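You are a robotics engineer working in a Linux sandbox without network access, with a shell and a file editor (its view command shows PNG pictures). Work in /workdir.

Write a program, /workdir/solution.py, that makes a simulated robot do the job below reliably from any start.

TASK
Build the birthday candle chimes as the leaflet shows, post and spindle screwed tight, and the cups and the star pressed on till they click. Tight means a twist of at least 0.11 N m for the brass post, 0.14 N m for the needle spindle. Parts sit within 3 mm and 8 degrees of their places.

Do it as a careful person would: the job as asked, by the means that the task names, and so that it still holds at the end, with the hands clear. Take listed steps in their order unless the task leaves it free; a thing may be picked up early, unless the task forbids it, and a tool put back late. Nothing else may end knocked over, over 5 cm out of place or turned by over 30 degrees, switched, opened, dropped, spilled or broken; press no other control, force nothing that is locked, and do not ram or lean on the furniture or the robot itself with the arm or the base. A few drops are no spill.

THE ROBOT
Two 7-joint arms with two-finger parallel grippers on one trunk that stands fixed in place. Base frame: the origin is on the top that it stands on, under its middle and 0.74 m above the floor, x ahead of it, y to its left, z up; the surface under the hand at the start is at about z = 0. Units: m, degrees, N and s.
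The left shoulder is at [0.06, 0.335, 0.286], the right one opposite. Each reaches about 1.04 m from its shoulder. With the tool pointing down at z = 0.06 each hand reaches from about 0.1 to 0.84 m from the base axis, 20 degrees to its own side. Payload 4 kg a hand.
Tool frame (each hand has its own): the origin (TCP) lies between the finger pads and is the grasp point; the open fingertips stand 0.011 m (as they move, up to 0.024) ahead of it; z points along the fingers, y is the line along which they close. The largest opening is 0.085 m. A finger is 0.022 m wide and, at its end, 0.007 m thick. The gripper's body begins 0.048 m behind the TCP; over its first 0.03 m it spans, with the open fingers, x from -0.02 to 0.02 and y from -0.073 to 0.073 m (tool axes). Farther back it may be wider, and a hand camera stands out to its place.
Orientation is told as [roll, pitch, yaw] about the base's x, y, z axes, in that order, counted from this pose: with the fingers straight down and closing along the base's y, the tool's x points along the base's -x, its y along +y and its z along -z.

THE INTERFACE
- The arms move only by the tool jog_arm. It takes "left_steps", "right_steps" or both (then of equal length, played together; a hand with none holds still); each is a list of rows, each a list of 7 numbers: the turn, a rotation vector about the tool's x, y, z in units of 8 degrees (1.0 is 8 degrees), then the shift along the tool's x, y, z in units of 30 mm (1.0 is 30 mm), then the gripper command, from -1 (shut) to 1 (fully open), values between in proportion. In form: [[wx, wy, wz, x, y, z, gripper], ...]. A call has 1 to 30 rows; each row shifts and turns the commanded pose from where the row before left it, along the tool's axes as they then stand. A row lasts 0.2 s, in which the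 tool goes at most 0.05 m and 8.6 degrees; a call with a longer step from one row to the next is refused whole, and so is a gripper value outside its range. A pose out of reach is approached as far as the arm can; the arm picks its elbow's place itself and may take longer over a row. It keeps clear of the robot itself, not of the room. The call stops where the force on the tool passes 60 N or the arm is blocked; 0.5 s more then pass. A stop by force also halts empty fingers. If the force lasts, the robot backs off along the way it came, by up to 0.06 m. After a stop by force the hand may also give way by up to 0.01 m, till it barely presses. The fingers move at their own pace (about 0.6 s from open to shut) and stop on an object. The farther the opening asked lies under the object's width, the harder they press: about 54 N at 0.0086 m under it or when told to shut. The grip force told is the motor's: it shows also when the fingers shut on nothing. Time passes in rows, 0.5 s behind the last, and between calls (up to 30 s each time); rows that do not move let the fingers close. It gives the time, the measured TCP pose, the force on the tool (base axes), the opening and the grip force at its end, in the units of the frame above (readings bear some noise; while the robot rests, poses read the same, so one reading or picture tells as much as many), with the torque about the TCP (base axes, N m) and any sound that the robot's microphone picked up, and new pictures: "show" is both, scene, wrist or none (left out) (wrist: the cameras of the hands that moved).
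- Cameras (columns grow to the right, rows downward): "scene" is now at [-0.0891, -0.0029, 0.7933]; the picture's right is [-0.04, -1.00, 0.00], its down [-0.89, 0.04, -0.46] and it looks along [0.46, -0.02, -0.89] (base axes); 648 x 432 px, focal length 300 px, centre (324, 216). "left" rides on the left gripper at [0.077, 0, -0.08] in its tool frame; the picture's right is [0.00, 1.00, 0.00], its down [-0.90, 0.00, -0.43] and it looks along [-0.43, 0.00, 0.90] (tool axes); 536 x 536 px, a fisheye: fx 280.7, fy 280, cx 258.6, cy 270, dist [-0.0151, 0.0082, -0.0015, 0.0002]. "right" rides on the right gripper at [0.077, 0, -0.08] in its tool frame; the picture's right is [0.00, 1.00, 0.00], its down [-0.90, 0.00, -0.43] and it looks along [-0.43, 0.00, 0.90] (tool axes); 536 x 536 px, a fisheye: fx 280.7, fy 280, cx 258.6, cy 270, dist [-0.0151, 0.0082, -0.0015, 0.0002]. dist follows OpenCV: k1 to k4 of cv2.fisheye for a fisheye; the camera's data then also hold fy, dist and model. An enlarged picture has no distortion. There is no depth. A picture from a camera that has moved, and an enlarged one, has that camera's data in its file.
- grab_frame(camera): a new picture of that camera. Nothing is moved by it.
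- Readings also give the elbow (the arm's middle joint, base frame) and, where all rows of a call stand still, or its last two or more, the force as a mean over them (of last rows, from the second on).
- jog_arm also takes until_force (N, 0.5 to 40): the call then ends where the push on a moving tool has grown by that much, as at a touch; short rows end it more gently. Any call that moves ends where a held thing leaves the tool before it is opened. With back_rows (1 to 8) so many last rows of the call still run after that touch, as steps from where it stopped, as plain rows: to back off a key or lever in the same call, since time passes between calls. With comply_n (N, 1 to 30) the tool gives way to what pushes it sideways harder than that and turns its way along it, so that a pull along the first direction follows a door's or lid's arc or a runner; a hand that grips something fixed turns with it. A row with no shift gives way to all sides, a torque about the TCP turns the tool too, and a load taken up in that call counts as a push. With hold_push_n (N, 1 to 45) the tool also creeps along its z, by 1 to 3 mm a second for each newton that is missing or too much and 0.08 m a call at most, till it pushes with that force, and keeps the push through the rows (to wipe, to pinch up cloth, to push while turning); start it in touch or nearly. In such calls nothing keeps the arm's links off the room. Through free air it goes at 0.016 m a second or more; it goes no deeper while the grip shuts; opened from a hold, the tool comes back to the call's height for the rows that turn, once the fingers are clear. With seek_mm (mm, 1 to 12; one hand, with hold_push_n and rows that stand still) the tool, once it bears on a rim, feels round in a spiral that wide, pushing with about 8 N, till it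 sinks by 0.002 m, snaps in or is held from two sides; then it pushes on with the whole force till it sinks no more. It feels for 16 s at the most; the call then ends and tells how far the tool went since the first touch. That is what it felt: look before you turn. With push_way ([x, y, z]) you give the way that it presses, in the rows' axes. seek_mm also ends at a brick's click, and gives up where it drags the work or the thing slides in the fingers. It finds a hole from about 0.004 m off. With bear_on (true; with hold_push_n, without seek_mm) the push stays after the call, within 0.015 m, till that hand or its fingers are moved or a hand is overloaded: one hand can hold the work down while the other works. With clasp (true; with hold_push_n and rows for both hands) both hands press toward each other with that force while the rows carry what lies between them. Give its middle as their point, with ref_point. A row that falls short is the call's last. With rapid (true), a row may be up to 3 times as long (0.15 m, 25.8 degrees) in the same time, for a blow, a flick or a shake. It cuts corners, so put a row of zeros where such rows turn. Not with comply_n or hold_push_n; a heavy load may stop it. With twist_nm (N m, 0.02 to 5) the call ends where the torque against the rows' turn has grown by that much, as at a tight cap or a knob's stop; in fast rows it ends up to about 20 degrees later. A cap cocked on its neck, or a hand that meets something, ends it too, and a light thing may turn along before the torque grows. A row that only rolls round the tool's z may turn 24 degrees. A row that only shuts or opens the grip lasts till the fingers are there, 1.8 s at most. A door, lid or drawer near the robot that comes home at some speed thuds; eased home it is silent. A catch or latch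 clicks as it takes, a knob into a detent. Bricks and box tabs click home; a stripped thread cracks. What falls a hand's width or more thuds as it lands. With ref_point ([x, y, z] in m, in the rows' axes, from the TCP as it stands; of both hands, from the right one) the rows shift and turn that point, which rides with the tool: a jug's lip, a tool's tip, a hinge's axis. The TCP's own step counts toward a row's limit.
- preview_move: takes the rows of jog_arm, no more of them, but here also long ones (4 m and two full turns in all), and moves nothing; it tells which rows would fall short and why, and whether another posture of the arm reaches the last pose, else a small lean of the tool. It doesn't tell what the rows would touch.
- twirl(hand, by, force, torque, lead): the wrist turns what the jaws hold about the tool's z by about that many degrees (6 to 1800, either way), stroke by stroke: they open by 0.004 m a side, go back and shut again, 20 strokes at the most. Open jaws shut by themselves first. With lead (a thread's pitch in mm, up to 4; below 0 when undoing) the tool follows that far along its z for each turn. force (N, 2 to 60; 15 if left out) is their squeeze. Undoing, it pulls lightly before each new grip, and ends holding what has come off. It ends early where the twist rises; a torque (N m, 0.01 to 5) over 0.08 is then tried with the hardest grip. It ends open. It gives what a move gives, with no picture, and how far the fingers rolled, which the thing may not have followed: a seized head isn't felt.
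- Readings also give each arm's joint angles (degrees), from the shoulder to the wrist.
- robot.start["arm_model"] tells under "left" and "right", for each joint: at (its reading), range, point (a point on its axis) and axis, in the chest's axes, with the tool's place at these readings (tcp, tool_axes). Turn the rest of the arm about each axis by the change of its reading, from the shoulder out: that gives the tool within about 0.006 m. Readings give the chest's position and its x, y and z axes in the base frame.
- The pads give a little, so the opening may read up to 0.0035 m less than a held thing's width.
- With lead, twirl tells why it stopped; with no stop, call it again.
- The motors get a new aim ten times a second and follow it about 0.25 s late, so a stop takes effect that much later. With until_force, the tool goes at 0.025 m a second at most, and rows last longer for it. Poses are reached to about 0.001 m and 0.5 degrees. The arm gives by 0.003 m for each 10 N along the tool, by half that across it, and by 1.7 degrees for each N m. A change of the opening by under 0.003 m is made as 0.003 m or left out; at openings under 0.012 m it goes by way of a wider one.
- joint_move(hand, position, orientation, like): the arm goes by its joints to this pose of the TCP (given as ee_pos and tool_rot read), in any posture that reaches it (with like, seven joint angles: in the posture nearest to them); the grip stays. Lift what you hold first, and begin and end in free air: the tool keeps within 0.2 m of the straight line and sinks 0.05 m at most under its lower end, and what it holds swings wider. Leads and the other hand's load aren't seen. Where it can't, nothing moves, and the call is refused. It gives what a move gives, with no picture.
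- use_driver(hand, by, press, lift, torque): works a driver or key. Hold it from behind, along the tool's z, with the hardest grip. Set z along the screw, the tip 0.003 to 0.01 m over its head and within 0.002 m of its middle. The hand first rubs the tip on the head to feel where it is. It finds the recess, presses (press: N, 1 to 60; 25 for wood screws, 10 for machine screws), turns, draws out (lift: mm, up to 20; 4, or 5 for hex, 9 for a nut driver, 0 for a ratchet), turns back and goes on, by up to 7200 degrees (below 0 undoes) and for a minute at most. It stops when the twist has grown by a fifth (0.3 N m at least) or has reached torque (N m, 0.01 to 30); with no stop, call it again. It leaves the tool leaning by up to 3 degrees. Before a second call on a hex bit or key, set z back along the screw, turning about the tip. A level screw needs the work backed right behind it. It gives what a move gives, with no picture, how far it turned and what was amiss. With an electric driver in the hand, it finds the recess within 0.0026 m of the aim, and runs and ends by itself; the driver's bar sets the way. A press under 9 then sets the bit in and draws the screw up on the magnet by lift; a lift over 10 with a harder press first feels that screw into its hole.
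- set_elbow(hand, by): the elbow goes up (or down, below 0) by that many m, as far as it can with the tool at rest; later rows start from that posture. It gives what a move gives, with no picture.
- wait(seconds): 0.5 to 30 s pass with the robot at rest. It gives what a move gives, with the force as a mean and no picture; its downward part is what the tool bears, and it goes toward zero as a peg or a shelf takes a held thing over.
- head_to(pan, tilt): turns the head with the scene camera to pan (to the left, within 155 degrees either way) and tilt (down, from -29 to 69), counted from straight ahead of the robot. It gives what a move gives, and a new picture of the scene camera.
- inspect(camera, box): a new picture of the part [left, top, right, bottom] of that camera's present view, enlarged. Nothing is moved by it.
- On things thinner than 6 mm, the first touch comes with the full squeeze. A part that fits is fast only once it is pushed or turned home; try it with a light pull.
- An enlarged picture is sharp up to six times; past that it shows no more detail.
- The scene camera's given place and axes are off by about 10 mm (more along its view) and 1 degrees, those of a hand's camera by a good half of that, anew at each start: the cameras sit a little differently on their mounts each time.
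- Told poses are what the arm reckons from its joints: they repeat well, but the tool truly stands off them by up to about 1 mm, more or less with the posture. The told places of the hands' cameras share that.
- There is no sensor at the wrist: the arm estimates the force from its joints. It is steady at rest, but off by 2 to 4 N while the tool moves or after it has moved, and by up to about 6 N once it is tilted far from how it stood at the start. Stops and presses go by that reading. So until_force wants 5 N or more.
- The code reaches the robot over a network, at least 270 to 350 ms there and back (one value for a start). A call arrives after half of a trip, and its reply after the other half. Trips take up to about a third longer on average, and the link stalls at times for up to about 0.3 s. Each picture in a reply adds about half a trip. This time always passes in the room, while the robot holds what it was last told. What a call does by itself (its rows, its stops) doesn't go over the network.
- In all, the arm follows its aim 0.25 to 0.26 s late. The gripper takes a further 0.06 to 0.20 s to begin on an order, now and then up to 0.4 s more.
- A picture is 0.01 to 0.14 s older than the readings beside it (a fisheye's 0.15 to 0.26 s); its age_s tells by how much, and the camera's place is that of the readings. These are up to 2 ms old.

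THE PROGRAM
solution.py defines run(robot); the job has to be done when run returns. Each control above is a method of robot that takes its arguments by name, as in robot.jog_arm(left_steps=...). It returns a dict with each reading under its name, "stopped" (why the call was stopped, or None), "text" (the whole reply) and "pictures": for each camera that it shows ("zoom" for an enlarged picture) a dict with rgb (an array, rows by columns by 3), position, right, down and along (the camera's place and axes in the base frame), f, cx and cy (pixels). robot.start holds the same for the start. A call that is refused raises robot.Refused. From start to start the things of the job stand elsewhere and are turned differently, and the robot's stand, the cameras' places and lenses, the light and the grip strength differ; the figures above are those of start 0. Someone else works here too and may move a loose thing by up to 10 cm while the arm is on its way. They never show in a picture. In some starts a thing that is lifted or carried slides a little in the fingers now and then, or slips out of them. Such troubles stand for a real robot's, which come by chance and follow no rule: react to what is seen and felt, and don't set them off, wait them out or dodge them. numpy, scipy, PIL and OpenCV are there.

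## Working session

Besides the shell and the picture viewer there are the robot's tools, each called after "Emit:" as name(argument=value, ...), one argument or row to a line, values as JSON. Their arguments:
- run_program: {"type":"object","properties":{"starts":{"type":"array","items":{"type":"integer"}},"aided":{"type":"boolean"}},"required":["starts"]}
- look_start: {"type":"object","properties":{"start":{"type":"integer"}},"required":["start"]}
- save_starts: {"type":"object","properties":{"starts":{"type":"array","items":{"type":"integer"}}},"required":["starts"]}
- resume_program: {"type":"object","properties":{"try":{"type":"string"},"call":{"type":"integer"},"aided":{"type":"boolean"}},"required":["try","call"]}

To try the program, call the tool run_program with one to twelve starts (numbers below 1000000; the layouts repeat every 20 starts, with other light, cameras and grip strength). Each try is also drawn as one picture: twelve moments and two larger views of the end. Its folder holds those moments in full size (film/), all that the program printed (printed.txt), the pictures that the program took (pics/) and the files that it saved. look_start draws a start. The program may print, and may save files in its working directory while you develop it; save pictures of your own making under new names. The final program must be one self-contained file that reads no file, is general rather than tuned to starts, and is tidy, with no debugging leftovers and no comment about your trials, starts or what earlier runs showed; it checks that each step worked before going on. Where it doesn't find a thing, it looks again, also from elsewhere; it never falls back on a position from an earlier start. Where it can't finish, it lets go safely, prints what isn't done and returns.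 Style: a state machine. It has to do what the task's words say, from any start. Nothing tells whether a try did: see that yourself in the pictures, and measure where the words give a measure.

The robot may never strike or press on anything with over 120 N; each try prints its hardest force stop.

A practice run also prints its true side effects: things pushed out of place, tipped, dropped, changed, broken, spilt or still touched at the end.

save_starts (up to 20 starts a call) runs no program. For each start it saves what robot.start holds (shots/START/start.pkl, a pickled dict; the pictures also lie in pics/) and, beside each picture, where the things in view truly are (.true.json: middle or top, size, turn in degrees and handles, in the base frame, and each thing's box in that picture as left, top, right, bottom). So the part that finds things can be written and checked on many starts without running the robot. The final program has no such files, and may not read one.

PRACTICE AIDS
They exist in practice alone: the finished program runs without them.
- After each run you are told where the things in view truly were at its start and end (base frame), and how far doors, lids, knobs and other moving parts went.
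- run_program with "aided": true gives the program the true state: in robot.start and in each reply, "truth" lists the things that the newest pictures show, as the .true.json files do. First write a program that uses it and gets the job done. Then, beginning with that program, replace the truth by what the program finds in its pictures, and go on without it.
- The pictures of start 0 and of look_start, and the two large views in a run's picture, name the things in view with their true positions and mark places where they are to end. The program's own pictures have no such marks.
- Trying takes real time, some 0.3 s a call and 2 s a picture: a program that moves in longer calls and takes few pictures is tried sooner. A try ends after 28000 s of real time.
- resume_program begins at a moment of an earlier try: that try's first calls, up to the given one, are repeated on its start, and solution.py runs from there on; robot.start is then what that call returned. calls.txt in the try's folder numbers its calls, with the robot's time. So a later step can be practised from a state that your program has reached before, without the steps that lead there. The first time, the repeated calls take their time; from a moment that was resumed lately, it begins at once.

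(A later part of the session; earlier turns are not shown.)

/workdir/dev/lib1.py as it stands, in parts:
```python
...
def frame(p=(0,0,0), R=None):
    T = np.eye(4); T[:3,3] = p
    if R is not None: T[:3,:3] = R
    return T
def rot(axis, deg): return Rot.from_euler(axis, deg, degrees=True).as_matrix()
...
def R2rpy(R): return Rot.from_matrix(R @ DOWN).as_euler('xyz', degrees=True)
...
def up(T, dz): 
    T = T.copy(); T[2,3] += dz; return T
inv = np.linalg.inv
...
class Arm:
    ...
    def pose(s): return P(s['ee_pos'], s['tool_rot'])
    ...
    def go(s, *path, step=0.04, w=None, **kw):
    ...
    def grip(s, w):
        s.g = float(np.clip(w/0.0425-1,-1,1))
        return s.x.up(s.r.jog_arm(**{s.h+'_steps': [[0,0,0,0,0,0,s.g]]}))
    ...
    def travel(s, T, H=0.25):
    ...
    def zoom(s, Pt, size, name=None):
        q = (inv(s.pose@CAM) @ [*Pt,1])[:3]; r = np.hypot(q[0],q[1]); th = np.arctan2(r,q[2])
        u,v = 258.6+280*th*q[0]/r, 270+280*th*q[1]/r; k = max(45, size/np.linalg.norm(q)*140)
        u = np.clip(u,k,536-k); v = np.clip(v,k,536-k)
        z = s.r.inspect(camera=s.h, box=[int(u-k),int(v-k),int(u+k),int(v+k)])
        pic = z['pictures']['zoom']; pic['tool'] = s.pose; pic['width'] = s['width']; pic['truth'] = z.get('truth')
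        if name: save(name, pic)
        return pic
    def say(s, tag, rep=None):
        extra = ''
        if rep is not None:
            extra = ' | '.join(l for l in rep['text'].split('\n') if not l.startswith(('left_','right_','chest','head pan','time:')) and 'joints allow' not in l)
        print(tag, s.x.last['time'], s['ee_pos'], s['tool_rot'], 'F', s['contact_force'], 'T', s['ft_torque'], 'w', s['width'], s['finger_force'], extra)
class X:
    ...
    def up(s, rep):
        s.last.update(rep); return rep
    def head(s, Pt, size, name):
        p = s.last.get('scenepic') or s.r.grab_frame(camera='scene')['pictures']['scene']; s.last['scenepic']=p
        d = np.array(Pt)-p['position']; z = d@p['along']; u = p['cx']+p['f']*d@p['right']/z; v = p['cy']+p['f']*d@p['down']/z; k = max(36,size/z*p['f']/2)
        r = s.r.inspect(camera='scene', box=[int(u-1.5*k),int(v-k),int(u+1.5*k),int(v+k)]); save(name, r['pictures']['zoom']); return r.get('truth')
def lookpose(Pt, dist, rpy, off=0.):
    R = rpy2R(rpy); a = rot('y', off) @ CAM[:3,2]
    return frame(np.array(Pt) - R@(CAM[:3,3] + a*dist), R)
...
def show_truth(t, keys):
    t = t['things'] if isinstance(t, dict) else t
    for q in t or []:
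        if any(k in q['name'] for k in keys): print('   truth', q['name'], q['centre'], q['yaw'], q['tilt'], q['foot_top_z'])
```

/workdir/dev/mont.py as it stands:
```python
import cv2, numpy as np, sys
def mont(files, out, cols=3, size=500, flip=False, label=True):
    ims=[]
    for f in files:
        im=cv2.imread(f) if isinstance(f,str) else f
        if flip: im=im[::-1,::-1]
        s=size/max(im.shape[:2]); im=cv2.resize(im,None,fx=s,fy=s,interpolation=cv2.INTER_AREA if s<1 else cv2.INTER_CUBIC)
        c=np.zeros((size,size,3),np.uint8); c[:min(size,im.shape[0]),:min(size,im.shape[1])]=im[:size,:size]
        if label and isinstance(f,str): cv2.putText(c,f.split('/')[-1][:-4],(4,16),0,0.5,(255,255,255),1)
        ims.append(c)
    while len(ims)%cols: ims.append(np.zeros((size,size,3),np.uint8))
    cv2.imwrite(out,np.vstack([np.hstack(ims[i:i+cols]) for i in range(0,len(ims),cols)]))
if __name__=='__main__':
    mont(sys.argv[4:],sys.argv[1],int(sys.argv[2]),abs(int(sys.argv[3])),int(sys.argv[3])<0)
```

```bash
cd /workdir; cat dev/v0.py; cat dev/cal0.py
```

```text
import cv2
import numpy as np
from scipy.spatial.transform import Rotation
MM = 0.001
X, Y, Z = np.eye(3)
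inv = np.linalg.inv
norm = np.linalg.norm
def rot(axes, degrees): return Rotation.from_euler(axes, degrees, degrees=True).as_matrix()
def frame(place=(0, 0, 0), turn=None):
    pose = np.eye(4); pose[:3, 3] = place
    if turn is not None: pose[:3, :3] = turn
    return pose
def apply(pose, points): return np.asarray(points) @ pose[:3, :3].T + pose[:3, 3]
def unit(v): return v / (norm(v, axis=-1, keepdims=True) + 1e-12)
def nudge(pose, twist):
    return frame(pose[:3, 3] + twist[:3], Rotation.from_rotvec(twist[3:]).as_matrix() @ pose[:3, :3])
def between(a, b):
    return np.r_[b[:3, 3] - a[:3, 3], Rotation.from_matrix(b[:3, :3] @ a[:3, :3].T).as_rotvec()]
def line_points(a, b, gap):
    n = max(2, int(norm(b - a) / gap))
    return a + ((np.arange(n) + 0.5) / n)[:, None] * (b - a), np.tile(unit(b - a), (n, 1))

class Solid:
    CELL = 0.2 * MM
    def rasterise(self, outline):
        self.corner = outline.min(0) - 4 * self.CELL
        cells = (outline - self.corner) / self.CELL
        self.mask = np.zeros((cells.max(0)[::-1] + 5).astype(int), np.uint8)
        cv2.fillPoly(self.mask, [np.round(cells * 16).astype(np.int32)], 1, shift=4)
        self.mask = cv2.erode(self.mask, np.ones((3, 3), np.uint8))
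    def in_outline(self, a, b):
        i = np.clip((a - self.corner[0]) / self.CELL + 0.5, 0, self.mask.shape[1] - 1).astype(int)
        j = np.clip((b - self.corner[1]) / self.CELL + 0.5, 0, self.mask.shape[0] - 1).astype(int)
        return self.mask[j, i] > 0
    def hides(self, points, eye):
        points, eye = apply(self.back, points), apply(self.back, eye)
        way = unit(eye - points)
        way[np.abs(way) < 1e-9] = 1e-9
        a, b = (self.low - points) / way, (self.high - points) / way
        near = np.maximum(np.minimum(a, b).max(1), 0.4 * MM)
        far = np.minimum(np.maximum(a, b).min(1), norm(eye - points, axis=1))
        hit = far > near
        if hit.any():
            near, far = near[hit], far[hit]
            t = near[:, None] + (far - near)[:, None] * np.linspace(0.01, 0.99, int(np.clip((far - near).max() / (0.7 * MM), 3, 70)))
            hit[hit] = self.inside(points[hit, None] + t[..., None] * way[hit, None]).any(1)
        return hit

class Lathe(Solid):
    def __init__(self, profile, pose=np.eye(4), smooth=()):
        self.profile = np.array(profile) * MM
        self.pose, self.back, self.smooth = pose, inv(pose), smooth
        self.rasterise(np.vstack([self.profile, self.profile[::-1] * [-1, 1]]) if self.profile[0, 0] == 0 else self.profile)
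        r = self.profile[:, 0].max()
        self.low, self.high = np.array([-r, -r, self.profile[:, 1].min()]), np.array([r, r, self.profile[:, 1].max()])
    def inside(self, p): return self.in_outline(np.hypot(p[..., 0], p[..., 1]), p[..., 2])
    def edges(self, eye, gap):
        eye = apply(self.back, eye)
        found = []; ids=[]
        for i, (r, z) in enumerate(self.profile):
            if r > 0 and i not in self.smooth:
                a = np.linspace(0, 2 * np.pi, int(np.clip(2 * np.pi * r / gap, 8, 120)), endpoint=False)
                found.append((np.c_[r * np.cos(a), r * np.sin(a), z + 0 * a], np.c_[-np.sin(a), np.cos(a), 0 * a])); ids+= [i]*len(a)
        for i,((r0, z0), (r1, z1)) in enumerate(zip(self.profile, self.profile[1:])):
            if z1 - z0 > 0.8 * MM:
                cosine = (r0 + (r1 - r0) / (z1 - z0) * (eye[2] - z0)) / (np.hypot(eye[0], eye[1]) + 1e-9)
                if abs(cosine) < 1:
                    for a in np.arctan2(eye[1], eye[0]) + np.arccos(cosine) * np.array([-1, 1]):
                        out = np.array([np.cos(a), np.sin(a), 0])
                        found.append(line_points(r0 * out + z0 * Z, r1 * out + z1 * Z, gap)); ids+=[i+0.5]*len(found[-1][0])
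        self.ids=np.array(ids)
        points, ways = map(np.vstack, zip(*found))
        return apply(self.pose, points), ways @ self.pose[:3, :3].T

class Prism(Solid):
    def __init__(self, outline, z0, z1, pose=np.eye(4)):
        self.outline = np.array(outline) * MM
        self.pose, self.back = pose, inv(pose)
        self.rasterise(self.outline)
        self.low, self.high = np.r_[self.outline.min(0), z0 * MM], np.r_[self.outline.max(0), z1 * MM]
    def inside(self, p):
        return self.in_outline(p[..., 0], p[..., 1]) & (p[..., 2] > self.low[2]) & (p[..., 2] < self.high[2])
    def edges(self, eye, gap):
        lower, upper = (np.c_[self.outline, np.full(len(self.outline), z)] for z in (self.low[2], self.high[2]))
        pairs = [*zip(upper, np.roll(upper, 1, 0))]
        if self.high[2] - self.low[2] > 1.2 * MM:
            pairs += [*zip(lower, np.roll(lower, 1, 0)), *zip(lower, upper)]
        found=[line_points(a, b, gap) for a, b in pairs]
        self.ids=np.concatenate([[i]*len(f[0]) for i,f in enumerate(found)])
        points, ways = map(np.vstack, zip(*found))
        return apply(self.pose, points), ways @ self.pose[:3, :3].T

class Model:
    def __init__(self, *solids): self.solids = solids
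    def hides(self, pose, points, eye):
        back = inv(pose)
        points, eye = apply(back, points), apply(back, eye)
        hidden = np.zeros(len(points), bool)
        for solid in self.solids:
            hidden[~hidden] = solid.hides(points[~hidden], eye)
        return hidden
    def edges(self, pose, eye, gap):
        local = apply(inv(pose), eye)
        points, ways = map(np.vstack, zip(*(s.edges(local, gap) for s in self.solids)))
        seen = ~self.hides(np.eye(4), points, local)
        self.ids=np.vstack([np.c_[np.full(len(s.ids),k),s.ids] for k,s in enumerate(self.solids)])[seen]
        return points[seen], ways[seen]

class View:
    def __init__(self, picture, fix=np.eye(4)):
        axes = np.array([picture[k] for k in ("right", "down", "along")]).T
        self.told = frame(picture["position"], Rotation.from_matrix(axes).as_matrix())
        self.set_pose(self.told @ fix)
        self.f, self.centre = picture["f"], np.array([picture["cx"], picture["cy"]]) - 0.5
        self.rgb = picture["rgb"]
        self.lab = cv2.cvtColor(self.rgb.astype(np.float32) / 255, cv2.COLOR_RGB2Lab)
        self.slopes = {}
    def set_pose(self, pose):
        self.pose, self.back, self.eye = pose, inv(pose), pose[:3, 3]
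    def project(self, points):
        q = apply(self.back, points)
        return q[..., :2] / q[..., 2:] * self.f + self.centre
    def slope(self, blur):
        if blur not in self.slopes:
            soft = cv2.GaussianBlur(self.lab, (0, 0), blur)
            self.slopes[blur] = [cv2.Scharr(soft, -1, a, 1 - a, scale=blur / 32) for a in (1, 0)]
        return self.slopes[blur]
    def strength(self, pixels, normals, blur):
        u, v = pixels[..., 0].astype(np.float32), pixels[..., 1].astype(np.float32)
        gx, gy = (cv2.remap(g, u, v, cv2.INTER_LINEAR) for g in self.slope(blur))
        nx, ny = normals[..., :1], normals[..., 1:]
        return np.maximum(norm(gx * nx + gy * ny, axis=-1) - norm(gy * nx - gx * ny, axis=-1), 0)

def measure(model, pose, view, reach, gap, blur=1.2):
    p, w = model.edges(pose, view.eye, gap); ids=model.ids
    P, W = apply(pose, p), w @ pose[:3, :3].T
    uv = view.project(P)
    t = view.project(P + W * 1e-4) - uv
    h, wd = view.lab.shape[:2]
    q = apply(view.back, P)
    ok = (uv > 3).all(1) & (uv < [wd - 4, h - 4]).all(1) & (norm(t, axis=1) > 0.25 * 1e-4 * view.f / q[:, 2])
    P, uv, t, q, ids = P[ok], uv[ok], unit(t[ok]), q[ok], ids[ok]
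    n = t[:, ::-1] * [1, -1]
    s = np.arange(-reach, reach + 0.1, 0.5)
    e = view.strength(uv[:, None] + s[None, :, None] * n[:, None], n[:, None], blur)
    peak = np.zeros_like(e, bool); peak[:, 1:-1] = (e[:, 1:-1] >= e[:, :-2]) & (e[:, 1:-1] > e[:, 2:])
    value = peak * e / (e + 1.0) * np.exp(-0.5 * (s / (0.6 * reach)) ** 2)
    k = np.clip(value.argmax(1), 1, len(s) - 2); i = np.arange(len(k))
    a, b, c = e[i, k - 1], e[i, k], e[i, k + 1]
    off = s[k] + 0.25 * np.clip((a - c) / np.minimum(a - 2 * b + c, -1e-6), -1, 1)
    wt = peak[i, k] * b ** 2 / (b ** 2 + 0.7 ** 2)
    g = np.c_[n, -(n * q[:, :2]).sum(1) / q[:, 2]] * (view.f / q[:, 2:]) @ view.pose[:3, :3].T
    return P, g, off, wt, ids

def fit(model, pose, views, sigma, reaches=(16, 10, 6, 4, 3, 3), gap=1*MM):
    start = pose; prior = np.diag(1 / np.square(sigma))
    for reach in reaches:
        P, g, off, wt, ids = map(np.concatenate, zip(*(measure(model, pose, v, reach, gap, 1.2 if reach<8 else 2.) for v in views)))
        J = np.c_[g, np.cross(P - pose[:3, 3], g)]
        d = np.zeros(6); e = between(start, pose)
        for _ in range(4):
            w = wt / (1 + ((off - J @ d) / (0.25 * reach)) ** 2) / 4
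            H = (J.T * w) @ J
            d = np.linalg.solve(H + prior, (J.T * w) @ off - prior @ e)
        pose = nudge(pose, d)
    score = np.mean(wt * (np.abs(off) < 1.5))
    return pose, H, score

def overlay(model, pose, view, scale=2, gap=0.7*MM, img=None, col=(0,255,0)):
    im = cv2.resize(view.rgb[..., ::-1], None, fx=scale, fy=scale, interpolation=cv2.INTER_CUBIC) if img is None else img
    p, _ = model.edges(pose, view.eye, gap)
    for u, v in (view.project(apply(pose, p)) + 0.5) * scale - 0.5:
        if abs(u)<5000 and abs(v)<5000: cv2.circle(im, (int(u * 16), int(v * 16)), 12, col, -1, cv2.LINE_AA, 4)
    return im

def shape_report(model, poses, views, reach=6, gap=0.5*MM):
    rows=[]
    for pose,v in zip(poses,views):
        P,g,off,wt,ids=measure(model,pose,v,reach,gap)
        for k,s in enumerate(model.solids):
            m=ids[:,0]==k
            T=pose@s.pose; q=apply(inv(T),P[m]); gl=g[m]@T[:3,:3]
            rad=unit(q*[1,1,0])
            rows.append(np.c_[ids[m],(gl*rad).sum(1)*MM,gl[:,2]*MM,off[m],wt[m]])
    A=np.vstack(rows)
    for key in sorted({tuple(a) for a in A[:,:2]}):
        s=model.solids[int(key[0])]
        if not isinstance(s,Lathe): continue
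        a=A[(A[:,:2]==key).all(1)]; J=a[:,2:4].copy(); d=np.zeros(2)
        if key[1]%1: J[:,1]=0
        for _ in range(8):
            w=a[:,5]/(1+((a[:,4]-J@d)/1.)**2); d=np.linalg.solve((J.T*w)@J+np.eye(2)*1,(J.T*w)@a[:,4])
        print(key[0].item(),key[1].item(),np.round(s.profile[int(key[1])]/MM,2),'dr,dz',np.round(d,2),'n',len(a),'w',np.round(w.mean(),2))
import sys,pickle; sys.path.insert(0,'/workdir/dev')
from v0 import *
from mont import mont
from scipy.optimize import least_squares
def base(top=20,boss=26,hr=60):
    return Model(Lathe([(0,0),(85,0),(85,top-1.5),(84.6,top-.4),(83.5,top),(0,top)],smooth=(2,4)), Lathe([(0,top),(14,top),(14,boss),(3,boss),(3,37),(2,38),(0,38)]),
      *[Lathe([(0,top-.1),(6.,top-.1),(6.,top-0.05),(0,top-0.05)],frame(rot('z',45+90*k)@[hr*MM,0,0]),smooth=(1,)) for k in range(4)])
def handeye(views, fits):
    def res(x):
        fix=nudge(np.eye(4),x[:6]); T=frame(x[6:9],rot('z',x[9])); out=[x[:3]/0.01,x[3:6]/0.02]
        for v,(p,H) in zip(views,fits):
            pred=v.pose@inv(v.told@fix)@T
            C=inv(H)*4+np.diag([.0004]*3+[.001]*3)**2
            out.append(np.linalg.cholesky(inv(C)).T@between(p,pred))
        return np.concatenate(out)
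    r=least_squares(res,np.r_[np.zeros(6),0.216,0.05,0,171],x_scale=[1e-3]*9+[.1])
    x=r.x; print('sd',np.round(np.sqrt(np.diag(inv(r.jac.T@r.jac)))*([1e3]*3+[57]*3+[1e3]*3+[1]),2))
    return nudge(np.eye(4),x[:6]),frame(x[6:9],rot('z',x[9])),x
if __name__=='__main__':
  B=base(); out={}
  for h in 'RL':
    T=frame([0.216,0.05,0],rot('z',171)); views=[];fits=[]
    for i in range(8):
        v=View(pickle.load(open(f'runs/007_start0/{h}cal{i}.pkl','rb')))
        p,H,s=fit(B,T,[v],[.01]*3+[.02]*3,(40,30,20,12,8,6,4,3,3))
        views.append(v); fits.append((p,H))
    if h=='R': shape_report(B,[f[0] for f in fits],views)
    fix,T,x=handeye(views,fits); print(np.round(x*([1e3]*3+[57]*3+[1e3]*3+[1]),2)); out[h]=fix
    for v,(p,H) in zip(views,fits):
        print(np.round(between(T,v.told@fix@v.back@p)*[1e3,1e3,1e3,57,57,57],2), np.round(np.sqrt(np.diag(inv(H)))*[1e3,1e3,1e3,57,57,57],2))
  pickle.dump(out,open('dev/fix0.pkl','wb'))
```

View /workdir/start0/pics/000_scene.png

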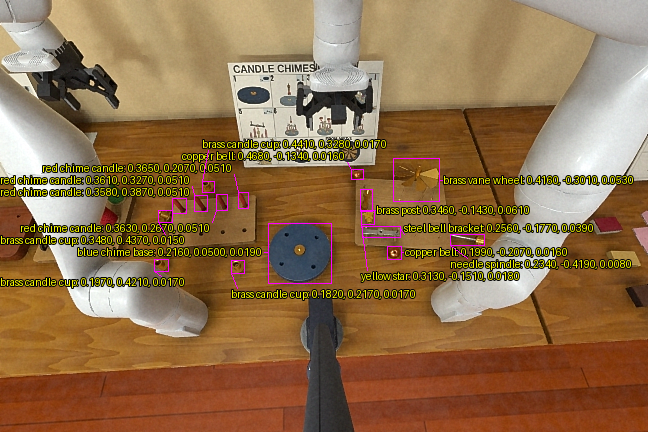

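```bash
cd /workdir; head -c 5000 layouts.txt; echo; ls runs/010_start0 runs/007_start0 | head -120; diff solution.py dev/lib1.py | head -120
```

```text
--- 0 [0.5162, 0.5178, 0.2753] [0.3737, -0.0436, 0.3275] [-2.3, 62.3] [-0.0891 -0.0029  0.7933] 300.5 280.7 280.7 [-0.0001, -0.0001, 0.2856]
   blue chime base [0.216, 0.05, 0.019] [0.17, 0.17, 0.038] 171.0 0 {}
   brass candle cup [0.182, 0.217, 0.017] [0.036, 0.036, 0.033] 95.0 0 {}
   brass candle cup [0.197, 0.421, 0.017] [0.036, 0.036, 0.033] 106.0 0 {}
   brass candle cup [0.348, 0.437, 0.015] [0.036, 0.036, 0.033] -27.0 41 {}
   brass candle cup [0.441, 0.328, 0.017] [0.036, 0.036, 0.033] -118.0 0 {}
   brass post [0.346, -0.143, 0.061] [0.022, 0.022, 0.097] -97.0 0 {}
   brass vane wheel [0.416, -0.301, 0.053] [0.128, 0.128, 0.094] -91.0 7 {}
   copper bell [0.199, -0.207, 0.016] [0.036, 0.036, 0.02] 64.0 21 {}
   copper bell [0.468, -0.134, 0.016] [0.036, 0.036, 0.02] 99.0 23 {}
   needle spindle [0.234, -0.419, 0.008] [0.022, 0.022, 0.088] 11.0 97 {}
   candle [0.358, 0.387, 0.051] 0   candle [0.361, 0.327, 0.051] 0   candle [0.363, 0.267, 0.051] 0   candle [0.365, 0.207, 0.051] 0   steel bell bracket [0.256, -0.177, 0.039] [0.104, 0.022, 0.034] -97.0 0 {}
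   yellow star [0.313, -0.151, 0.018] [0.038, 0.014, 0.048] 92.0 97 {}
--- 1 [0.5349, 0.0954, 0.2666] [0.4702, -0.2716, 0.3429] [-17.1, 57.6] [-0.086  -0.0228  0.7995] 279.1 280.7 280.7 [-0.0001, 0.0001, 0.2858]
   blue chime base [0.384, -0.153, 0.019] [0.17, 0.17, 0.038] -97.0 0 {}
   brass candle cup [0.14, 0.068, 0.015] [0.036, 0.036, 0.033] -120.0 42 {}
   brass candle cup [0.235, -0.046, 0.017] [0.036, 0.036, 0.033] -103.0 0 {}
   brass candle cup [0.375, 0.229, 0.017] [0.036, 0.036, 0.033] 147.0 0 {}
   brass candle cup [0.478, 0.099, 0.017] [0.036, 0.036, 0.033] -126.0 0 {}
   brass post [0.336, -0.31, 0.061] [0.022, 0.022, 0.097] -91.0 0 {}
   brass vane wheel [0.365, -0.531, 0.053] [0.128, 0.128, 0.094] -17.0 7 {}
   copper bell [0.25, -0.198, 0.01] [0.036, 0.036, 0.02] -64.0 0 {}
   copper bell [0.413, -0.422, 0.022] [0.036, 0.036, 0.02] 28.0 0 {}
   needle spindle [0.185, -0.224, 0.008] [0.022, 0.022, 0.088] -82.0 97 {}
   candle [0.262, 0.023, 0.051] 0   candle [0.281, 0.08, 0.051] 0   candle [0.3, 0.137, 0.051] 0   candle [0.318, 0.194, 0.051] 0   steel bell bracket [0.25, -0.353, 0.039] [0.104, 0.022, 0.034] -91.0 0 {}
   yellow star [0.209, -0.277, 0.006] [0.038, 0.014, 0.048] -60.0 97 {}
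--- 2 [0.4231, 0.1801, 0.3212] [0.4351, -0.1484, 0.3253] [-9.2, 63.6] [-0.0917 -0.0111  0.7918] 294.6 280.7 280.7 [-0.0001, -0.0, 0.2859]
   blue chime base [0.219, -0.095, 0.019] [0.17, 0.17, 0.038] -86.0 0 {}
   brass candle cup [0.137, 0.097, 0.017] [0.036, 0.036, 0.033] 0.0 0 {}
   brass candle cup [0.208, 0.321, 0.017] [0.036, 0.036, 0.033] -61.0 0 {}
   brass candle cup [0.362, 0.141, 0.017] [0.036, 0.036, 0.033] -92.0 0 {}
   brass candle cup [0.426, 0.146, 0.017] [0.036, 0.036, 0.033] -23.0 0 {}
   brass post [0.294, -0.305, 0.061] [0.022, 0.022, 0.097] -94.0 0 {}
   brass vane wheel [0.313, -0.471, 0.065] [0.128, 0.128, 0.094] -94.0 0 {}
   copper bell [0.117, -0.255, 0.01] [0.036, 0.036, 0.02] -47.0 0 {}
   copper bell [0.139, -0.501, 0.01] [0.036, 0.036, 0.02] 93.0 0 {}
   needle spindle [0.415, -0.465, 0.015] [0.022, 0.022, 0.088] 34.0 107 {}
   candle [0.297, 0.044, 0.051] 0   candle [0.304, 0.104, 0.051] 0   candle [0.31, 0.163, 0.051] 0   candle [0.317, 0.223, 0.051] 0   steel bell bracket [0.206, -0.344, 0.039] [0.104, 0.022, 0.034] -94.0 0 {}
   yellow star [0.444, -0.068, 0.006] [0.038, 0.014, 0.048] 131.0 97 {}
--- 3 [0.4619, 0.2854, 0.2497] [0.4506, -0.0913, 0.2532] [3.9, 63.3] [-0.0907  0.0047  0.7921] 296.9 280.7 280.7 [0.0, 0.0001, 0.2858]
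   blue chime base [0.211, 0.054, 0.019] [0.17, 0.17, 0.038] 87.0 0 {}
   brass candle cup [0.161, 0.332, 0.015] [0.036, 0.036, 0.033] -101.0 41 {}
   brass candle cup [0.428, 0.396, 0.017] [0.036, 0.036, 0.033] 89.0 0 {}
   brass candle cup [0.43, 0.304, 0.017] [0.036, 0.036, 0.033] 169.0 0 {}
   brass candle cup [0.45, 0.141, 0.017] [0.036, 0.036, 0.033] 121.0 0 {}
   brass post [0.358, -0.143, 0.061] [0.022, 0.022, 0.097] -98.0 0 {}
   brass vane wheel [0.44, -0.333, 0.053] [0.128, 0.128, 0.094] 98.0 7 {}
   copper bell [0.224, -0.334, 0.022] [0.036, 0.036, 0.02] 9.0 0 {}
   copper bell [0.417, -0.176, 0.022] [0.036, 0.036, 0.02] -155.0 0 {}
   needle spindle [0.383, 0.117, 0.008] [0.022, 0.022, 0.088] 77.0 97 {}
   candle [0.264, 0.233, 0.051] 0   candle [0.286, 0.288, 0.051] 0   candle [0.308, 0.344, 0.051] 0   candle [0.33, 0.4, 0.051] 0   steel bell bracket [0.267, -0.176, 0.039] [0.104, 0.022, 0.034] -98.0 0 {}
   yellow star [0.157, -0.297, 0.006] [0.038, 0.014, 0.048] 162.0 97 {}
--- 4 [0.5196, 0.516, 0.2808] [0.3759, 0.012, 0.2434] [-5.6, 68.8] [-0.0989 -0.0059  0.7859] 305.5 280.7 280.7 [0.0001, -0.0001, 0.2858]
   blue chime base [0.177, 0.052, 0.019] [0.17, 0.17, 0.038] -156.0 0 {}
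   brass candle cup [0.209, 0.453, 0.017] [0.036, 0.036, 0.033] -16.0 0 {}
   brass candle cup [0.369, 0.462, 0.017] [0.036, 0.036, 0.033] -161.0 0 {}
   brass candle cup [0.417, 0.383, 0.017] [0
runs/007_start0:
Lcal0.pkl
Lcal0.png
Lcal1.pkl
Lcal1.png
Lcal2.pkl
Lcal2.png
Lcal3.pkl
Lcal3.png
Lcal4.pkl
Lcal4.png
Lcal5.pkl
Lcal5.png
Lcal6.pkl
Lcal6.png
Lcal7.pkl
Lcal7.png
Lfing.pkl
Lfing.png
Rcal0.pkl
Rcal0.png
Rcal1.pkl
Rcal1.png
Rcal2.pkl
Rcal2.png
Rcal3.pkl
Rcal3.png
Rcal4.pkl
Rcal4.png
Rcal5.pkl
Rcal5.png
Rcal6.pkl
Rcal6.png
Rcal7.pkl
Rcal7.png
Rfing.pkl
Rfing.png
bell0.pkl
bell0.png
bell1.pkl
bell1.png
bell2.pkl
bell2.png
bracket0.pkl
bracket0.png
bracket1.pkl
bracket1.png
bracket2.pkl
bracket2.png
calls.txt
candle0.pkl
candle0.png
candle1.pkl
candle1.png
candle2.pkl
candle2.png
cup0.pkl
cup0.png
cup1.pkl
cup1.png
cup2.pkl
cup2.png
film
film.png
grip0.pkl
grip0.png
grip1.pkl
grip1.png
grip2.pkl
grip2.png
grip3.pkl
grip3.png
pics
post0.pkl
post0.png
post1.pkl
post1.png
post2.pkl
post2.png
printed.txt
solution.py
star0.pkl
star0.png
star1.pkl
star1.png
star2.pkl
star2.png
tcup0.pkl
tcup0.png
tcup1.pkl
tcup1.png
tcup2.pkl
tcup2.png
wheel0.pkl
wheel0.png
wheel1.pkl
wheel1.png
wheel2.pkl
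wheel2.png

runs/010_start0:
bover.pkl
bover.png
brk.pkl
brk.png
btouch.pkl
btouch.png
calls.txt
cover0.pkl
cover0.png
ctouch0.pkl
ctouch0.png
done0.pkl
done0.png
film
film.png
h.pkl
h.png
over0.pkl
over0.png
91,123d90
< def run(robot):
<     x = X(robot); L,R = x.L,x.R
<     B=np.array([0.2157,0.0498,0]); BL=np.array([0.2169,0.0514,0])
<     R.g=-0.24
<     R.say('tw',x.up(robot.twirl(hand='right',by=120,force=20,torque=0.3,lead=1.0))); R.aim=R.pose
<     R.go(up(R.aim,0.1)); R.travel(P([0.4,-0.35,0.28],[0,0,90]),0.25)
<     holes=[BL+rot('z',171.3+45+90*k)@[0.06,0,0] for k in range(4)]
<     cups=[([0.4416,0.3301,0],[0,0,-90]),([0.183,0.218,0],[0,20,-90]),([0.198,0.422,0],[0,-0,0])]
<     for k,hk in [(0,2)]:
<         G=P(np.array(cups[k][0])+[0,0,0.0395],[0,0,-90])
<         L.grip(0.036); L.travel(up(G,0.06),0.22); L.go(G,step=0.01); L.say('grip',L.grip(0.0))
<         D=P(holes[hk]+[0,0,0.0395+0.010],[0,0,171.3+45+90*hk+180])
<         L.go(up(G,0.04),step=0.01); L.travel(up(D,0.022),0.2); L.say('over'); L.zoom(holes[hk]+[0,0,0.035],0.07,f'over{k}')
<         L.say('touch',L.go(up(D,-0.003),step=0.001,until_force=6)); L.zoom(holes[hk]+[0,0,0.035],0.07,f'touch{k}')
<         for f in [10,15,20,30,40]:
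<             L.say(f'push {f}',x.up(robot.jog_arm(left_steps=[[0,0,0,0,0,0,L.g]]*10,hold_push_n=f)))
<             show_truth(x.head(B,0.25,f'h'),['cup'])
<         L.aim=L.pose
<         L.say('pull',L.go(up(L.aim,0.004),step=0.001,until_force=6))
<         L.grip(0.036); L.go(up(D,0.1)); L.zoom(holes[hk]+[0,0,0.035],0.07,f'done{k}')
<         G=P([0.3665,0.2089,0.006+0.07],[0,0,180])
<         L.grip(0.03); L.travel(up(G,0.07),0.22); L.go(G,step=0.01); L.say('grip',L.grip(0.010))
<         D=P(holes[hk]+[0,0,0.025+0.07],[0,0,171.3+45+90*hk+180])
<         L.go(up(G,0.04),step=0.01); L.travel(up(D,0.028),0.22); L.say('over'); L.zoom(holes[hk]+[0,0,0.07],0.12,f'cover{k}')
<         L.say('touch',L.go(up(D,-0.003),step=0.001,until_force=6)); L.zoom(holes[hk]+[0,0,0.07],0.12,f'ctouch{k}')
<         L.grip(0.03); L.go(up(D,0.1)); show_truth(x.head(B,0.25,f'h'),['candle'])
<         L.travel(P([0.4,0.35,0.28],[0,0,-90]),0.25)
<     G=P([0.256,-0.177,0.022+0.022],[0,0,83])
<     R.grip(0.04); R.travel(up(G,0.07),0.22); R.zoom([0.256,-0.177,0.03],0.13,'brk'); R.go(G,step=0.01); R.say('grip',R.grip(0.0))
<     D=P(B+[0,0,0.106+0.022],[0,0,81.3])
<     R.go(up(G,0.04),step=0.01); R.travel(up(D,0.027),0.2); R.say('over'); R.zoom(B+[0,0,0.125],0.12,'bover')
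<     R.say('touch',R.go(up(D,-0.003),step=0.001,until_force=6)); R.zoom(B+[0,0,0.125],0.12,'btouch')
<     R.grip(0.04); R.go(up(D,0.1)); show_truth(x.head(B,0.25,f'h'),['bracket'])
```

```bash
cd /workdir; python3 - <<'E'
import json
d=json.load(open('shots/0/pics/000_scene.true.json')) if __import__('os').path.exists('shots/0/pics/000_scene.true.json') else None
print(json.dumps(d)[:3000])
E
ls shots/0 shots/0/pics; cat dev/mont.py; tail -20 runs/010_start0/calls.txt | cut -c1-200
```

```text
{"time_s": 0.0, "things": [{"name": "blue chime base", "centre": [0.216, 0.05, 0.019], "size": [0.17, 0.17, 0.038], "yaw": 171.0, "tilt": 0, "foot_top_z": [0.0, 0.038], "box": [268, 223, 331, 283]}, {"name": "red chime candle", "centre": [0.358, 0.387, 0.051], "size": [0.013, 0.013, 0.09], "yaw": -88.0, "tilt": 0, "foot_top_z": [0.006, 0.096], "box": [172, 198, 186, 213]}, {"name": "red chime candle", "centre": [0.361, 0.327, 0.051], "size": [0.013, 0.013, 0.09], "yaw": -88.0, "tilt": 0, "foot_top_z": [0.006, 0.096], "box": [194, 195, 207, 211]}, {"name": "red chime candle", "centre": [0.363, 0.267, 0.051], "size": [0.013, 0.013, 0.09], "yaw": -88.0, "tilt": 0, "foot_top_z": [0.006, 0.096], "box": [216, 194, 227, 210]}, {"name": "red chime candle", "centre": [0.365, 0.207, 0.051], "size": [0.013, 0.013, 0.09], "yaw": -88.0, "tilt": 0, "foot_top_z": [0.006, 0.096], "box": [238, 192, 248, 208]}, {"name": "steel bell bracket", "centre": [0.256, -0.177, 0.039], "size": [0.104, 0.022, 0.034], "yaw": -97.0, "tilt": 0, "foot_top_z": [0.022, 0.056], "box": [362, 226, 400, 237]}, {"name": "copper bell", "centre": [0.468, -0.134, 0.016], "size": [0.036, 0.036, 0.02], "yaw": 99.0, "tilt": 23, "foot_top_z": [0.0, 0.033], "box": [351, 169, 363, 179]}, {"name": "copper bell", "centre": [0.199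, -0.207, 0.016], "size": [0.036, 0.036, 0.02], "yaw": 64.0, "tilt": 21, "foot_top_z": [-0.002, 0.034], "box": [387, 246, 401, 259]}, {"name": "brass vane wheel", "centre": [0.416, -0.301, 0.053], "size": [0.128, 0.128, 0.094], "yaw": -91.0, "tilt": 7, "foot_top_z": [-0.002, 0.107], "box": [393, 158, 439, 201]}, {"name": "brass candle cup", "centre": [0.197, 0.421, 0.017], "size": [0.036, 0.036, 0.033], "yaw": 106.0, "tilt": 0, "foot_top_z": [0.0, 0.033], "box": [154, 259, 168, 271]}, {"name": "brass candle cup", "centre": [0.348, 0.437, 0.015], "size": [0.036, 0.036, 0.033], "yaw": -27.0, "tilt": 41, "foot_top_z": [-0.014, 0.044], "box": [158, 210, 172, 222]}, {"name": "brass candle cup", "centre": [0.182, 0.217, 0.017], "size": [0.036, 0.036, 0.033], "yaw": 95.0, "tilt": 0, "foot_top_z": [0.0, 0.033], "box": [231, 260, 244, 273]}, {"name": "brass candle cup", "centre": [0.441, 0.328, 0.017], "size": [0.036, 0.036, 0.033], "yaw": -118.0, "tilt": 0, "foot_top_z": [0.0, 0.033], "box": [202, 181, 214, 192]}, {"name": "brass post", "centre": [0.346, -0.143, 0.061], "size": [0.022, 0.022, 0.097], "yaw": -97.0, "tilt": 0, "foot_top_z": [0.012, 0.109], "box": [360, 189, 372, 211]}, {"name": "needle spindle", "centre": [0.234, -0.419, 0.008], "size": [0.022, 0.022, 0.088], "yaw": 11.0, "tilt": 97, "foot_top_z": [-0.01, 0.026], "box": [450, 234, 484, 245]}, {"name": "yellow star", "centre": [0.313, -0.151, 0.018], "size": [0.038, 0.014, 0.048], "yaw": 92.0, "tilt": 97, "foot_top_z": [0.006, 0.029], "box": [361, 210, 374, 224]}]}
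shots/0:
pics
start.pkl

shots/0/pics:
000_left.json
000_left.png
000_left.true.json
000_right.json
000_right.png
000_right.true.json
000_scene.json
000_scene.png
000_scene.true.json
import cv2, numpy as np, sys
def mont(files, out, cols=3, size=500, flip=False, label=True):
    ims=[]
    for f in files:
        im=cv2.imread(f) if isinstance(f,str) else f
        if flip: im=im[::-1,::-1]
        s=size/max(im.shape[:2]); im=cv2.resize(im,None,fx=s,fy=s,interpolation=cv2.INTER_AREA if s<1 else cv2.INTER_CUBIC)
        c=np.zeros((size,size,3),np.uint8); c[:min(size,im.shape[0]),:min(size,im.shape[1])]=im[:size,:size]
        if label and isinstance(f,str): cv2.putText(c,f.split('/')[-1][:-4],(4,16),0,0.5,(255,255,255),1)
        ims.append(c)
    while len(ims)%cols: ims.append(np.zeros((size,size,3),np.uint8))
    cv2.imwrite(out,np.vstack([np.hstack(ims[i:i+cols]) for i in range(0,len(ims),cols)]))
if __name__=='__main__':
    mont(sys.argv[4:],sys.argv[1],int(sys.argv[2]),abs(int(sys.argv[3])),int(sys.argv[3])<0)
66 195.2 s preview_move
67 195.6 s preview_move
68 198.8 s jog_arm
69 200.2 s jog_arm
70 200.7 s preview_move
71 201.1 s preview_move
72 203.9 s jog_arm
73 204.4 s inspect
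74 207.1 s jog_arm
75 208.6 s jog_arm
76 210.4 s jog_arm
77 210.8 s preview_move
78 211.2 s preview_move
79 214.3 s jog_arm
80 214.7 s inspect
81 221.8 s jog_arm
82 222.2 s inspect
83 224.0 s jog_arm
84 225.6 s jog_arm
85 226.0 s inspect
```

```bash
cd /workdir; ls runs/003_start0 runs/004_start0 runs/005_start0 runs/002_start1| tr '\n' ' '; python3 - <<'E'
import json,glob
for s in range(20):
    th={}
    for c in ['scene','left','right']:
        for t in json.load(open(f'shots/{s}/pics/000_{c}.true.json'))['things']:
            th[(t['name'],tuple(t['centre']))]=t
    out=[]
    for k,t in sorted(th.items()):
        n=k[0]
        if any(a in n for a in ['spindle','star','wheel','copper','base']):
            out.append(f"{n.split()[-1][:4]}({t['centre'][0]:.2f},{t['centre'][1]:.2f},{t['centre'][2]*1000:.0f} t{t['tilt']})")
    print(s,' '.join(out), 'cups', [t['tilt'] for k,t in th.items() if 'cup' in k[0]])
E
```

```text
runs/002_start1: pics  runs/003_start0: calls.txt film film.png pics printed.txt scene.pkl scene.png solution.py w.pkl w.png wz0.pkl wz0.png wz1.pkl wz1.png wz2.pkl wz2.png wz3.pkl wz3.png wz4.pkl wz4.png z0.pkl z0.png z1.pkl z1.png z2.pkl z2.png z3.pkl z3.png z4.pkl z4.png  runs/004_start0: calls.txt film film.png pics printed.txt solution.py w0.pkl w0.png w1.pkl w1.png w2.pkl w2.png w3.pkl w3.png wz0.pkl wz0.png wz1.pkl wz1.png wz2.pkl wz2.png wz3.pkl wz3.png  runs/005_start0: base0.pkl base0.png base0z.pkl base0z.png base1.pkl base1.png base1z.pkl base1z.png bell0.pkl bell0.png bell0z.pkl bell0z.png bell1.pkl bell1.png bell1z.pkl bell1z.png bell20.pkl bell20.png bell20z.pkl bell20z.png bell21.pkl bell21.png bell21z.pkl bell21z.png bracket0.pkl bracket0.png bracket0z.pkl bracket0z.png bracket1.pkl bracket1.png bracket1z.pkl bracket1z.png calls.txt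 film film.png pics post0.pkl post0.png post0z.pkl post0z.png post1.pkl post1.png post1z.pkl post1z.png printed.txt solution.py spindle0.pkl spindle0.png spindle0z.pkl spindle0z.png spindle1.pkl spindle1.png spindle1z.pkl spindle1z.png star0.pkl star0.png star0z.pkl star0z.png star1.pkl star1.png star1z.pkl star1z.png w.pkl w.png wheel0.pkl wheel0.png wheel0z.pkl wheel0z.png wheel1.pkl wheel1.png wheel1z.pkl wheel1z.png wz0.pkl wz0.png wz1.pkl wz1.png wz2.pkl wz2.png wz3.pkl wz3.png wz4.pkl wz4.png wz5.pkl wz5.png 0 base(0.22,0.05,19 t0) whee(0.42,-0.30,53 t7) bell(0.20,-0.21,16 t21) bell(0.47,-0.13,16 t23) spin(0.23,-0.42,8 t97) star(0.31,-0.15,18 t97) cups [0, 41, 0, 0]
1 base(0.38,-0.15,19 t0) whee(0.36,-0.53,53 t7) bell(0.25,-0.20,10 t0) bell(0.41,-0.42,22 t0) spin(0.18,-0.22,8 t97) star(0.21,-0.28,6 t97) cups [0, 42, 0, 0]
2 base(0.22,-0.10,19 t0) whee(0.31,-0.47,65 t0) bell(0.12,-0.26,10 t0) bell(0.14,-0.50,10 t0) spin(0.41,-0.47,15 t107) star(0.44,-0.07,6 t97) cups [0, 0, 0, 0]
3 base(0.21,0.05,19 t0) whee(0.44,-0.33,53 t7) bell(0.22,-0.33,22 t0) bell(0.42,-0.18,22 t0) spin(0.38,0.12,8 t97) star(0.16,-0.30,6 t97) cups [0, 41, 0, 0]
4 base(0.18,0.05,19 t0) whee(0.45,-0.29,53 t7) bell(0.17,-0.36,10 t0) bell(0.19,-0.19,10 t0) spin(0.47,0.19,8 t97) star(0.39,-0.11,18 t97) cups [0, 0, 0, 0]
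5 base(0.25,0.05,19 t0) whee(0.39,-0.31,53 t5) bell(0.29,-0.39,10 t0) bell(0.34,-0.13,22 t0) spin(0.14,-0.11,8 t97) star(0.19,-0.32,18 t97) cups [0, 0, 0, 0]
6 base(0.36,-0.06,19 t0) whee(0.18,-0.43,53 t7) bell(0.17,-0.32,10 t0) bell(0.40,-0.25,22 t0) spin(0.34,-0.33,20 t97) star(0.21,-0.07,6 t97) cups [0, 0, 0, 0]
7 base(0.31,-0.05,19 t0) whee(0.41,-0.42,53 t7) bell(0.18,-0.34,10 t0) bell(0.18,-0.15,10 t0) spin(0.44,-0.01,8 t97) star(0.45,-0.27,18 t97) cups [0, 0, 0, 0]
8 base(0.26,0.05,19 t0) whee(0.37,-0.37,53 t7) bell(0.18,-0.09,10 t0) bell(0.20,-0.19,10 t0) spin(0.17,-0.23,8 t97) star(0.44,-0.01,6 t97) cups [41, 0, 0, 0]
9 base(0.19,0.04,19 t0) whee(0.39,-0.36,53 t7) bell(0.19,-0.16,10 t0) bell(0.21,-0.32,10 t0) spin(0.40,-0.20,20 t97) star(0.41,-0.05,6 t97) cups [0, 0, 0, 0]
10 base(0.24,-0.10,19 t0) whee(0.33,-0.48,53 t7) bell(0.37,-0.21,10 t0) bell(0.43,-0.37,10 t0) spin(0.28,-0.32,20 t97) star(0.20,-0.53,6 t97) cups [0, 0, 0, 0]
11 base(0.29,-0.03,19 t0) whee(0.46,-0.38,53 t7) bell(0.17,-0.40,10 t0) bell(0.19,-0.32,10 t0) spin(0.17,-0.24,8 t97) star(0.47,0.02,6 t97) cups [0, 0, 0, 41]
12 base(0.34,-0.04,19 t0) whee(0.45,-0.42,53 t5) bell(0.18,-0.28,10 t0) bell(0.46,-0.18,17 t29) spin(0.19,-0.10,8 t97) star(0.19,-0.43,6 t97) cups [0, 0, 0, 0]
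13 base(0.27,0.05,19 t0) whee(0.38,-0.34,53 t7) bell(0.16,-0.31,10 t0) bell(0.45,-0.18,17 t25) spin(0.47,-0.08,8 t97) star(0.29,-0.22,18 t97) cups [0, 0, 0, 41]
14 base(0.34,0.04,19 t0) whee(0.40,-0.28,65 t0) bell(0.16,-0.21,10 t0) bell(0.24,-0.34,17 t27) spin(0.27,-0.24,21 t94) star(0.50,-0.27,6 t97) cups [0, 0, 0, 0]
15 base(0.25,0.03,19 t0) whee(0.40,-0.37,53 t7) bell(0.19,-0.22,10 t0) bell(0.34,-0.24,22 t0) spin(0.44,0.04,8 t97) star(0.27,-0.40,11 t111) cups [0, 0, 0, 0]
16 base(0.27,0.04,19 t0) whee(0.37,-0.27,65 t0) bell(0.33,-0.38,10 t0) bell(0.43,-0.09,22 t0) spin(0.18,-0.28,8 t97) star(0.21,-0.34,9 t85) cups [0, 0, 0, 0]
17 base(0.28,-0.17,19 t0) whee(0.39,-0.55,53 t7) bell(0.17,-0.41,10 t0) bell(0.27,-0.61,10 t0) spin(0.45,-0.28,15 t107) star(0.21,-0.33,10 t83) cups [0, 0, 0, 0]
18 base(0.38,0.16,19 t0) whee(0.24,-0.32,53 t7) bell(0.12,-0.12,16 t24) bell(0.28,-0.15,22 t0) spin(0.17,0.09,8 t97) star(0.14,-0.22,12 t113) cups [0, 0, 0, 0]
19 base(0.35,-0.06,19 t0) whee(0.41,-0.45,53 t7) bell(0.17,-0.19,10 t0) bell(0.44,-0.29,22 t0) spin(0.22,0.00,8 t97) star(0.18,-0.35,6 t97) cups [41, 0, 43, 41]
```

```bash
cd /workdir; python3 dev/mont.py /tmp/a.png 3 520 runs/004_start0/wz0.png runs/004_start0/wz1.png runs/004_start0/wz2.png runs/004_start0/wz3.png runs/005_start0/spindle0z.png runs/005_start0/spindle1z.png
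```

```text
(no output)
```

View /tmp/a.png

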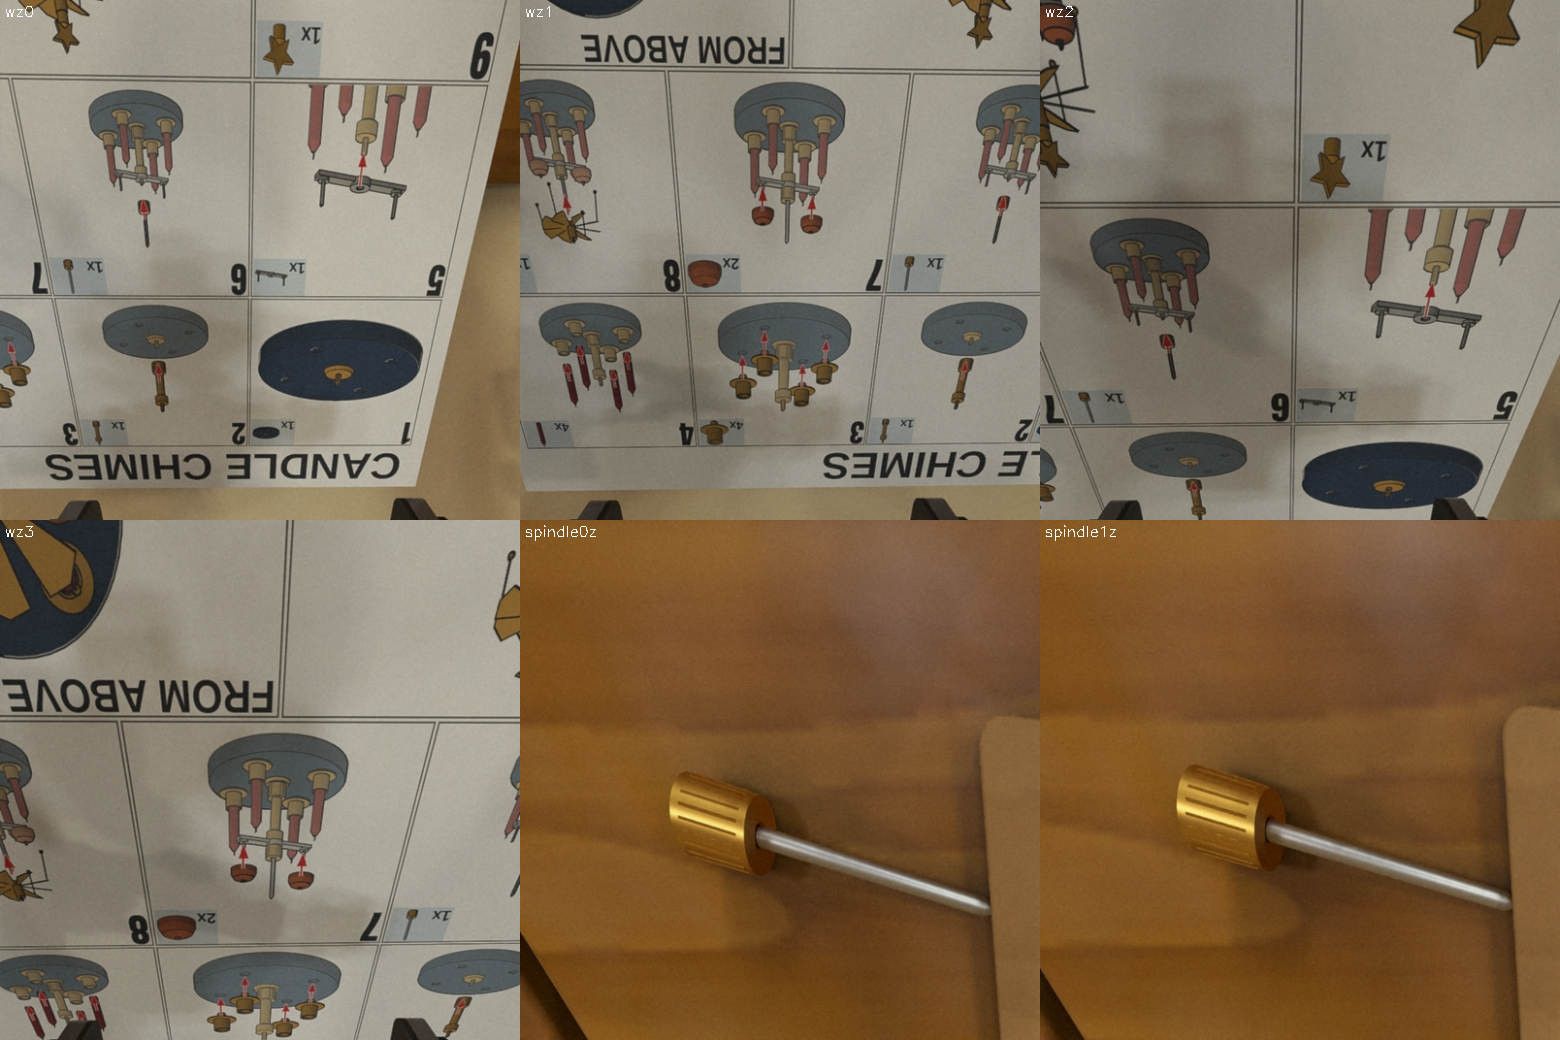

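```bash
cd /workdir; cat >> dev/lib1.py <<'E'
def axes_from(z, x):
    z = np.array(z,float); z/=np.linalg.norm(z); x = np.array(x,float); x = x - z*(x@z); x/=np.linalg.norm(x)
    return np.c_[x, np.cross(z,x), z]
def lean(az, tilt, camup):
    h = np.array([np.cos(np.radians(az)), np.sin(np.radians(az)), 0]); t=np.radians(tilt)
    back = h*np.sin(t)+np.array([0,0,np.cos(t)])
    return axes_from(-back, (-h*np.cos(t)+np.array([0,0,np.sin(t)]))*(1 if camup else -1))
def backoff(T, d): return T@frame([0,0,-d])
E
cat dev/lib1.py > solution.py; cat >> solution.py <<'E'
def run(robot):
    x = X(robot); L,R = x.L,x.R
    for k,v in robot.wait(seconds=0.5).items(): x.last[k]=v
    R.aim=R.pose; L.aim=L.pose
    B=np.array([0.2157,0.0498,0])
    ax=np.array([0.352,0.914,-0.12]); ax/=np.linalg.norm(ax)
    foot=np.array([0.218,-0.464,0.012]); mid=foot+ax*0.04
    R.grip(0.04)
    for i,(az,t) in enumerate([(160,0),(69+180,0),(69,25)]):
        Rm=lean(az,t,True); T=lookpose(mid,0.19,R2rpy(Rm)); R.travel(T,0.22 if i==0 else 0.1); R.zoom(mid,0.13,f'sp{i}'); R.say('look')
    S=frame(foot,axes_from(ax,[0,0,1]))
    nut=foot+ax*0.013
    Rm=lean(69,45,True); G=backoff(frame(nut,Rm),0.024-0.002)
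    R.travel(backoff(G,0.06),0); R.zoom(mid,0.13,'sp3'); R.go(G,step=0.01); R.say('at'); R.say('grip',R.grip(0)); R.zoom(nut,0.1,'spgrip')
    rel=inv(G)@S
    R.go(up(G,0.03),step=0.01); R.go(up(G,0.2)); R.zoom((R.pose@rel)[:3,3],0.1,'spheld')
    best=None
    for az in [-60,-45,-80,-20]:
        # yaw of the upright spindle so that the tool leans toward az
        D0=frame(B+[0,0,0.135],np.eye(3))@inv(rel); b=-D0[:3,2]; a0=np.degrees(np.arctan2(b[1],b[0]))
        D=frame(B+[0,0,0.135],rot('z',az-a0))@inv(rel)
        if R.travel(up(D,0.03),0.22) is not None: break
    R.say('over'); R.go(D,step=0.01); R.zoom(B+[0,0,0.135],0.08,'spover')
    pickle.dump(rel,open('rel.pkl','wb'))
    R.say('touch',R.go(up(D,-0.022),step=0.001,until_force=6)); R.zoom(B+[0,0,0.135],0.08,'sptouch')
    show_truth(x.head(B+[0,0,0.1],0.25,f'h'),['spindle','bracket'])
E
```

```text
(no output)
```

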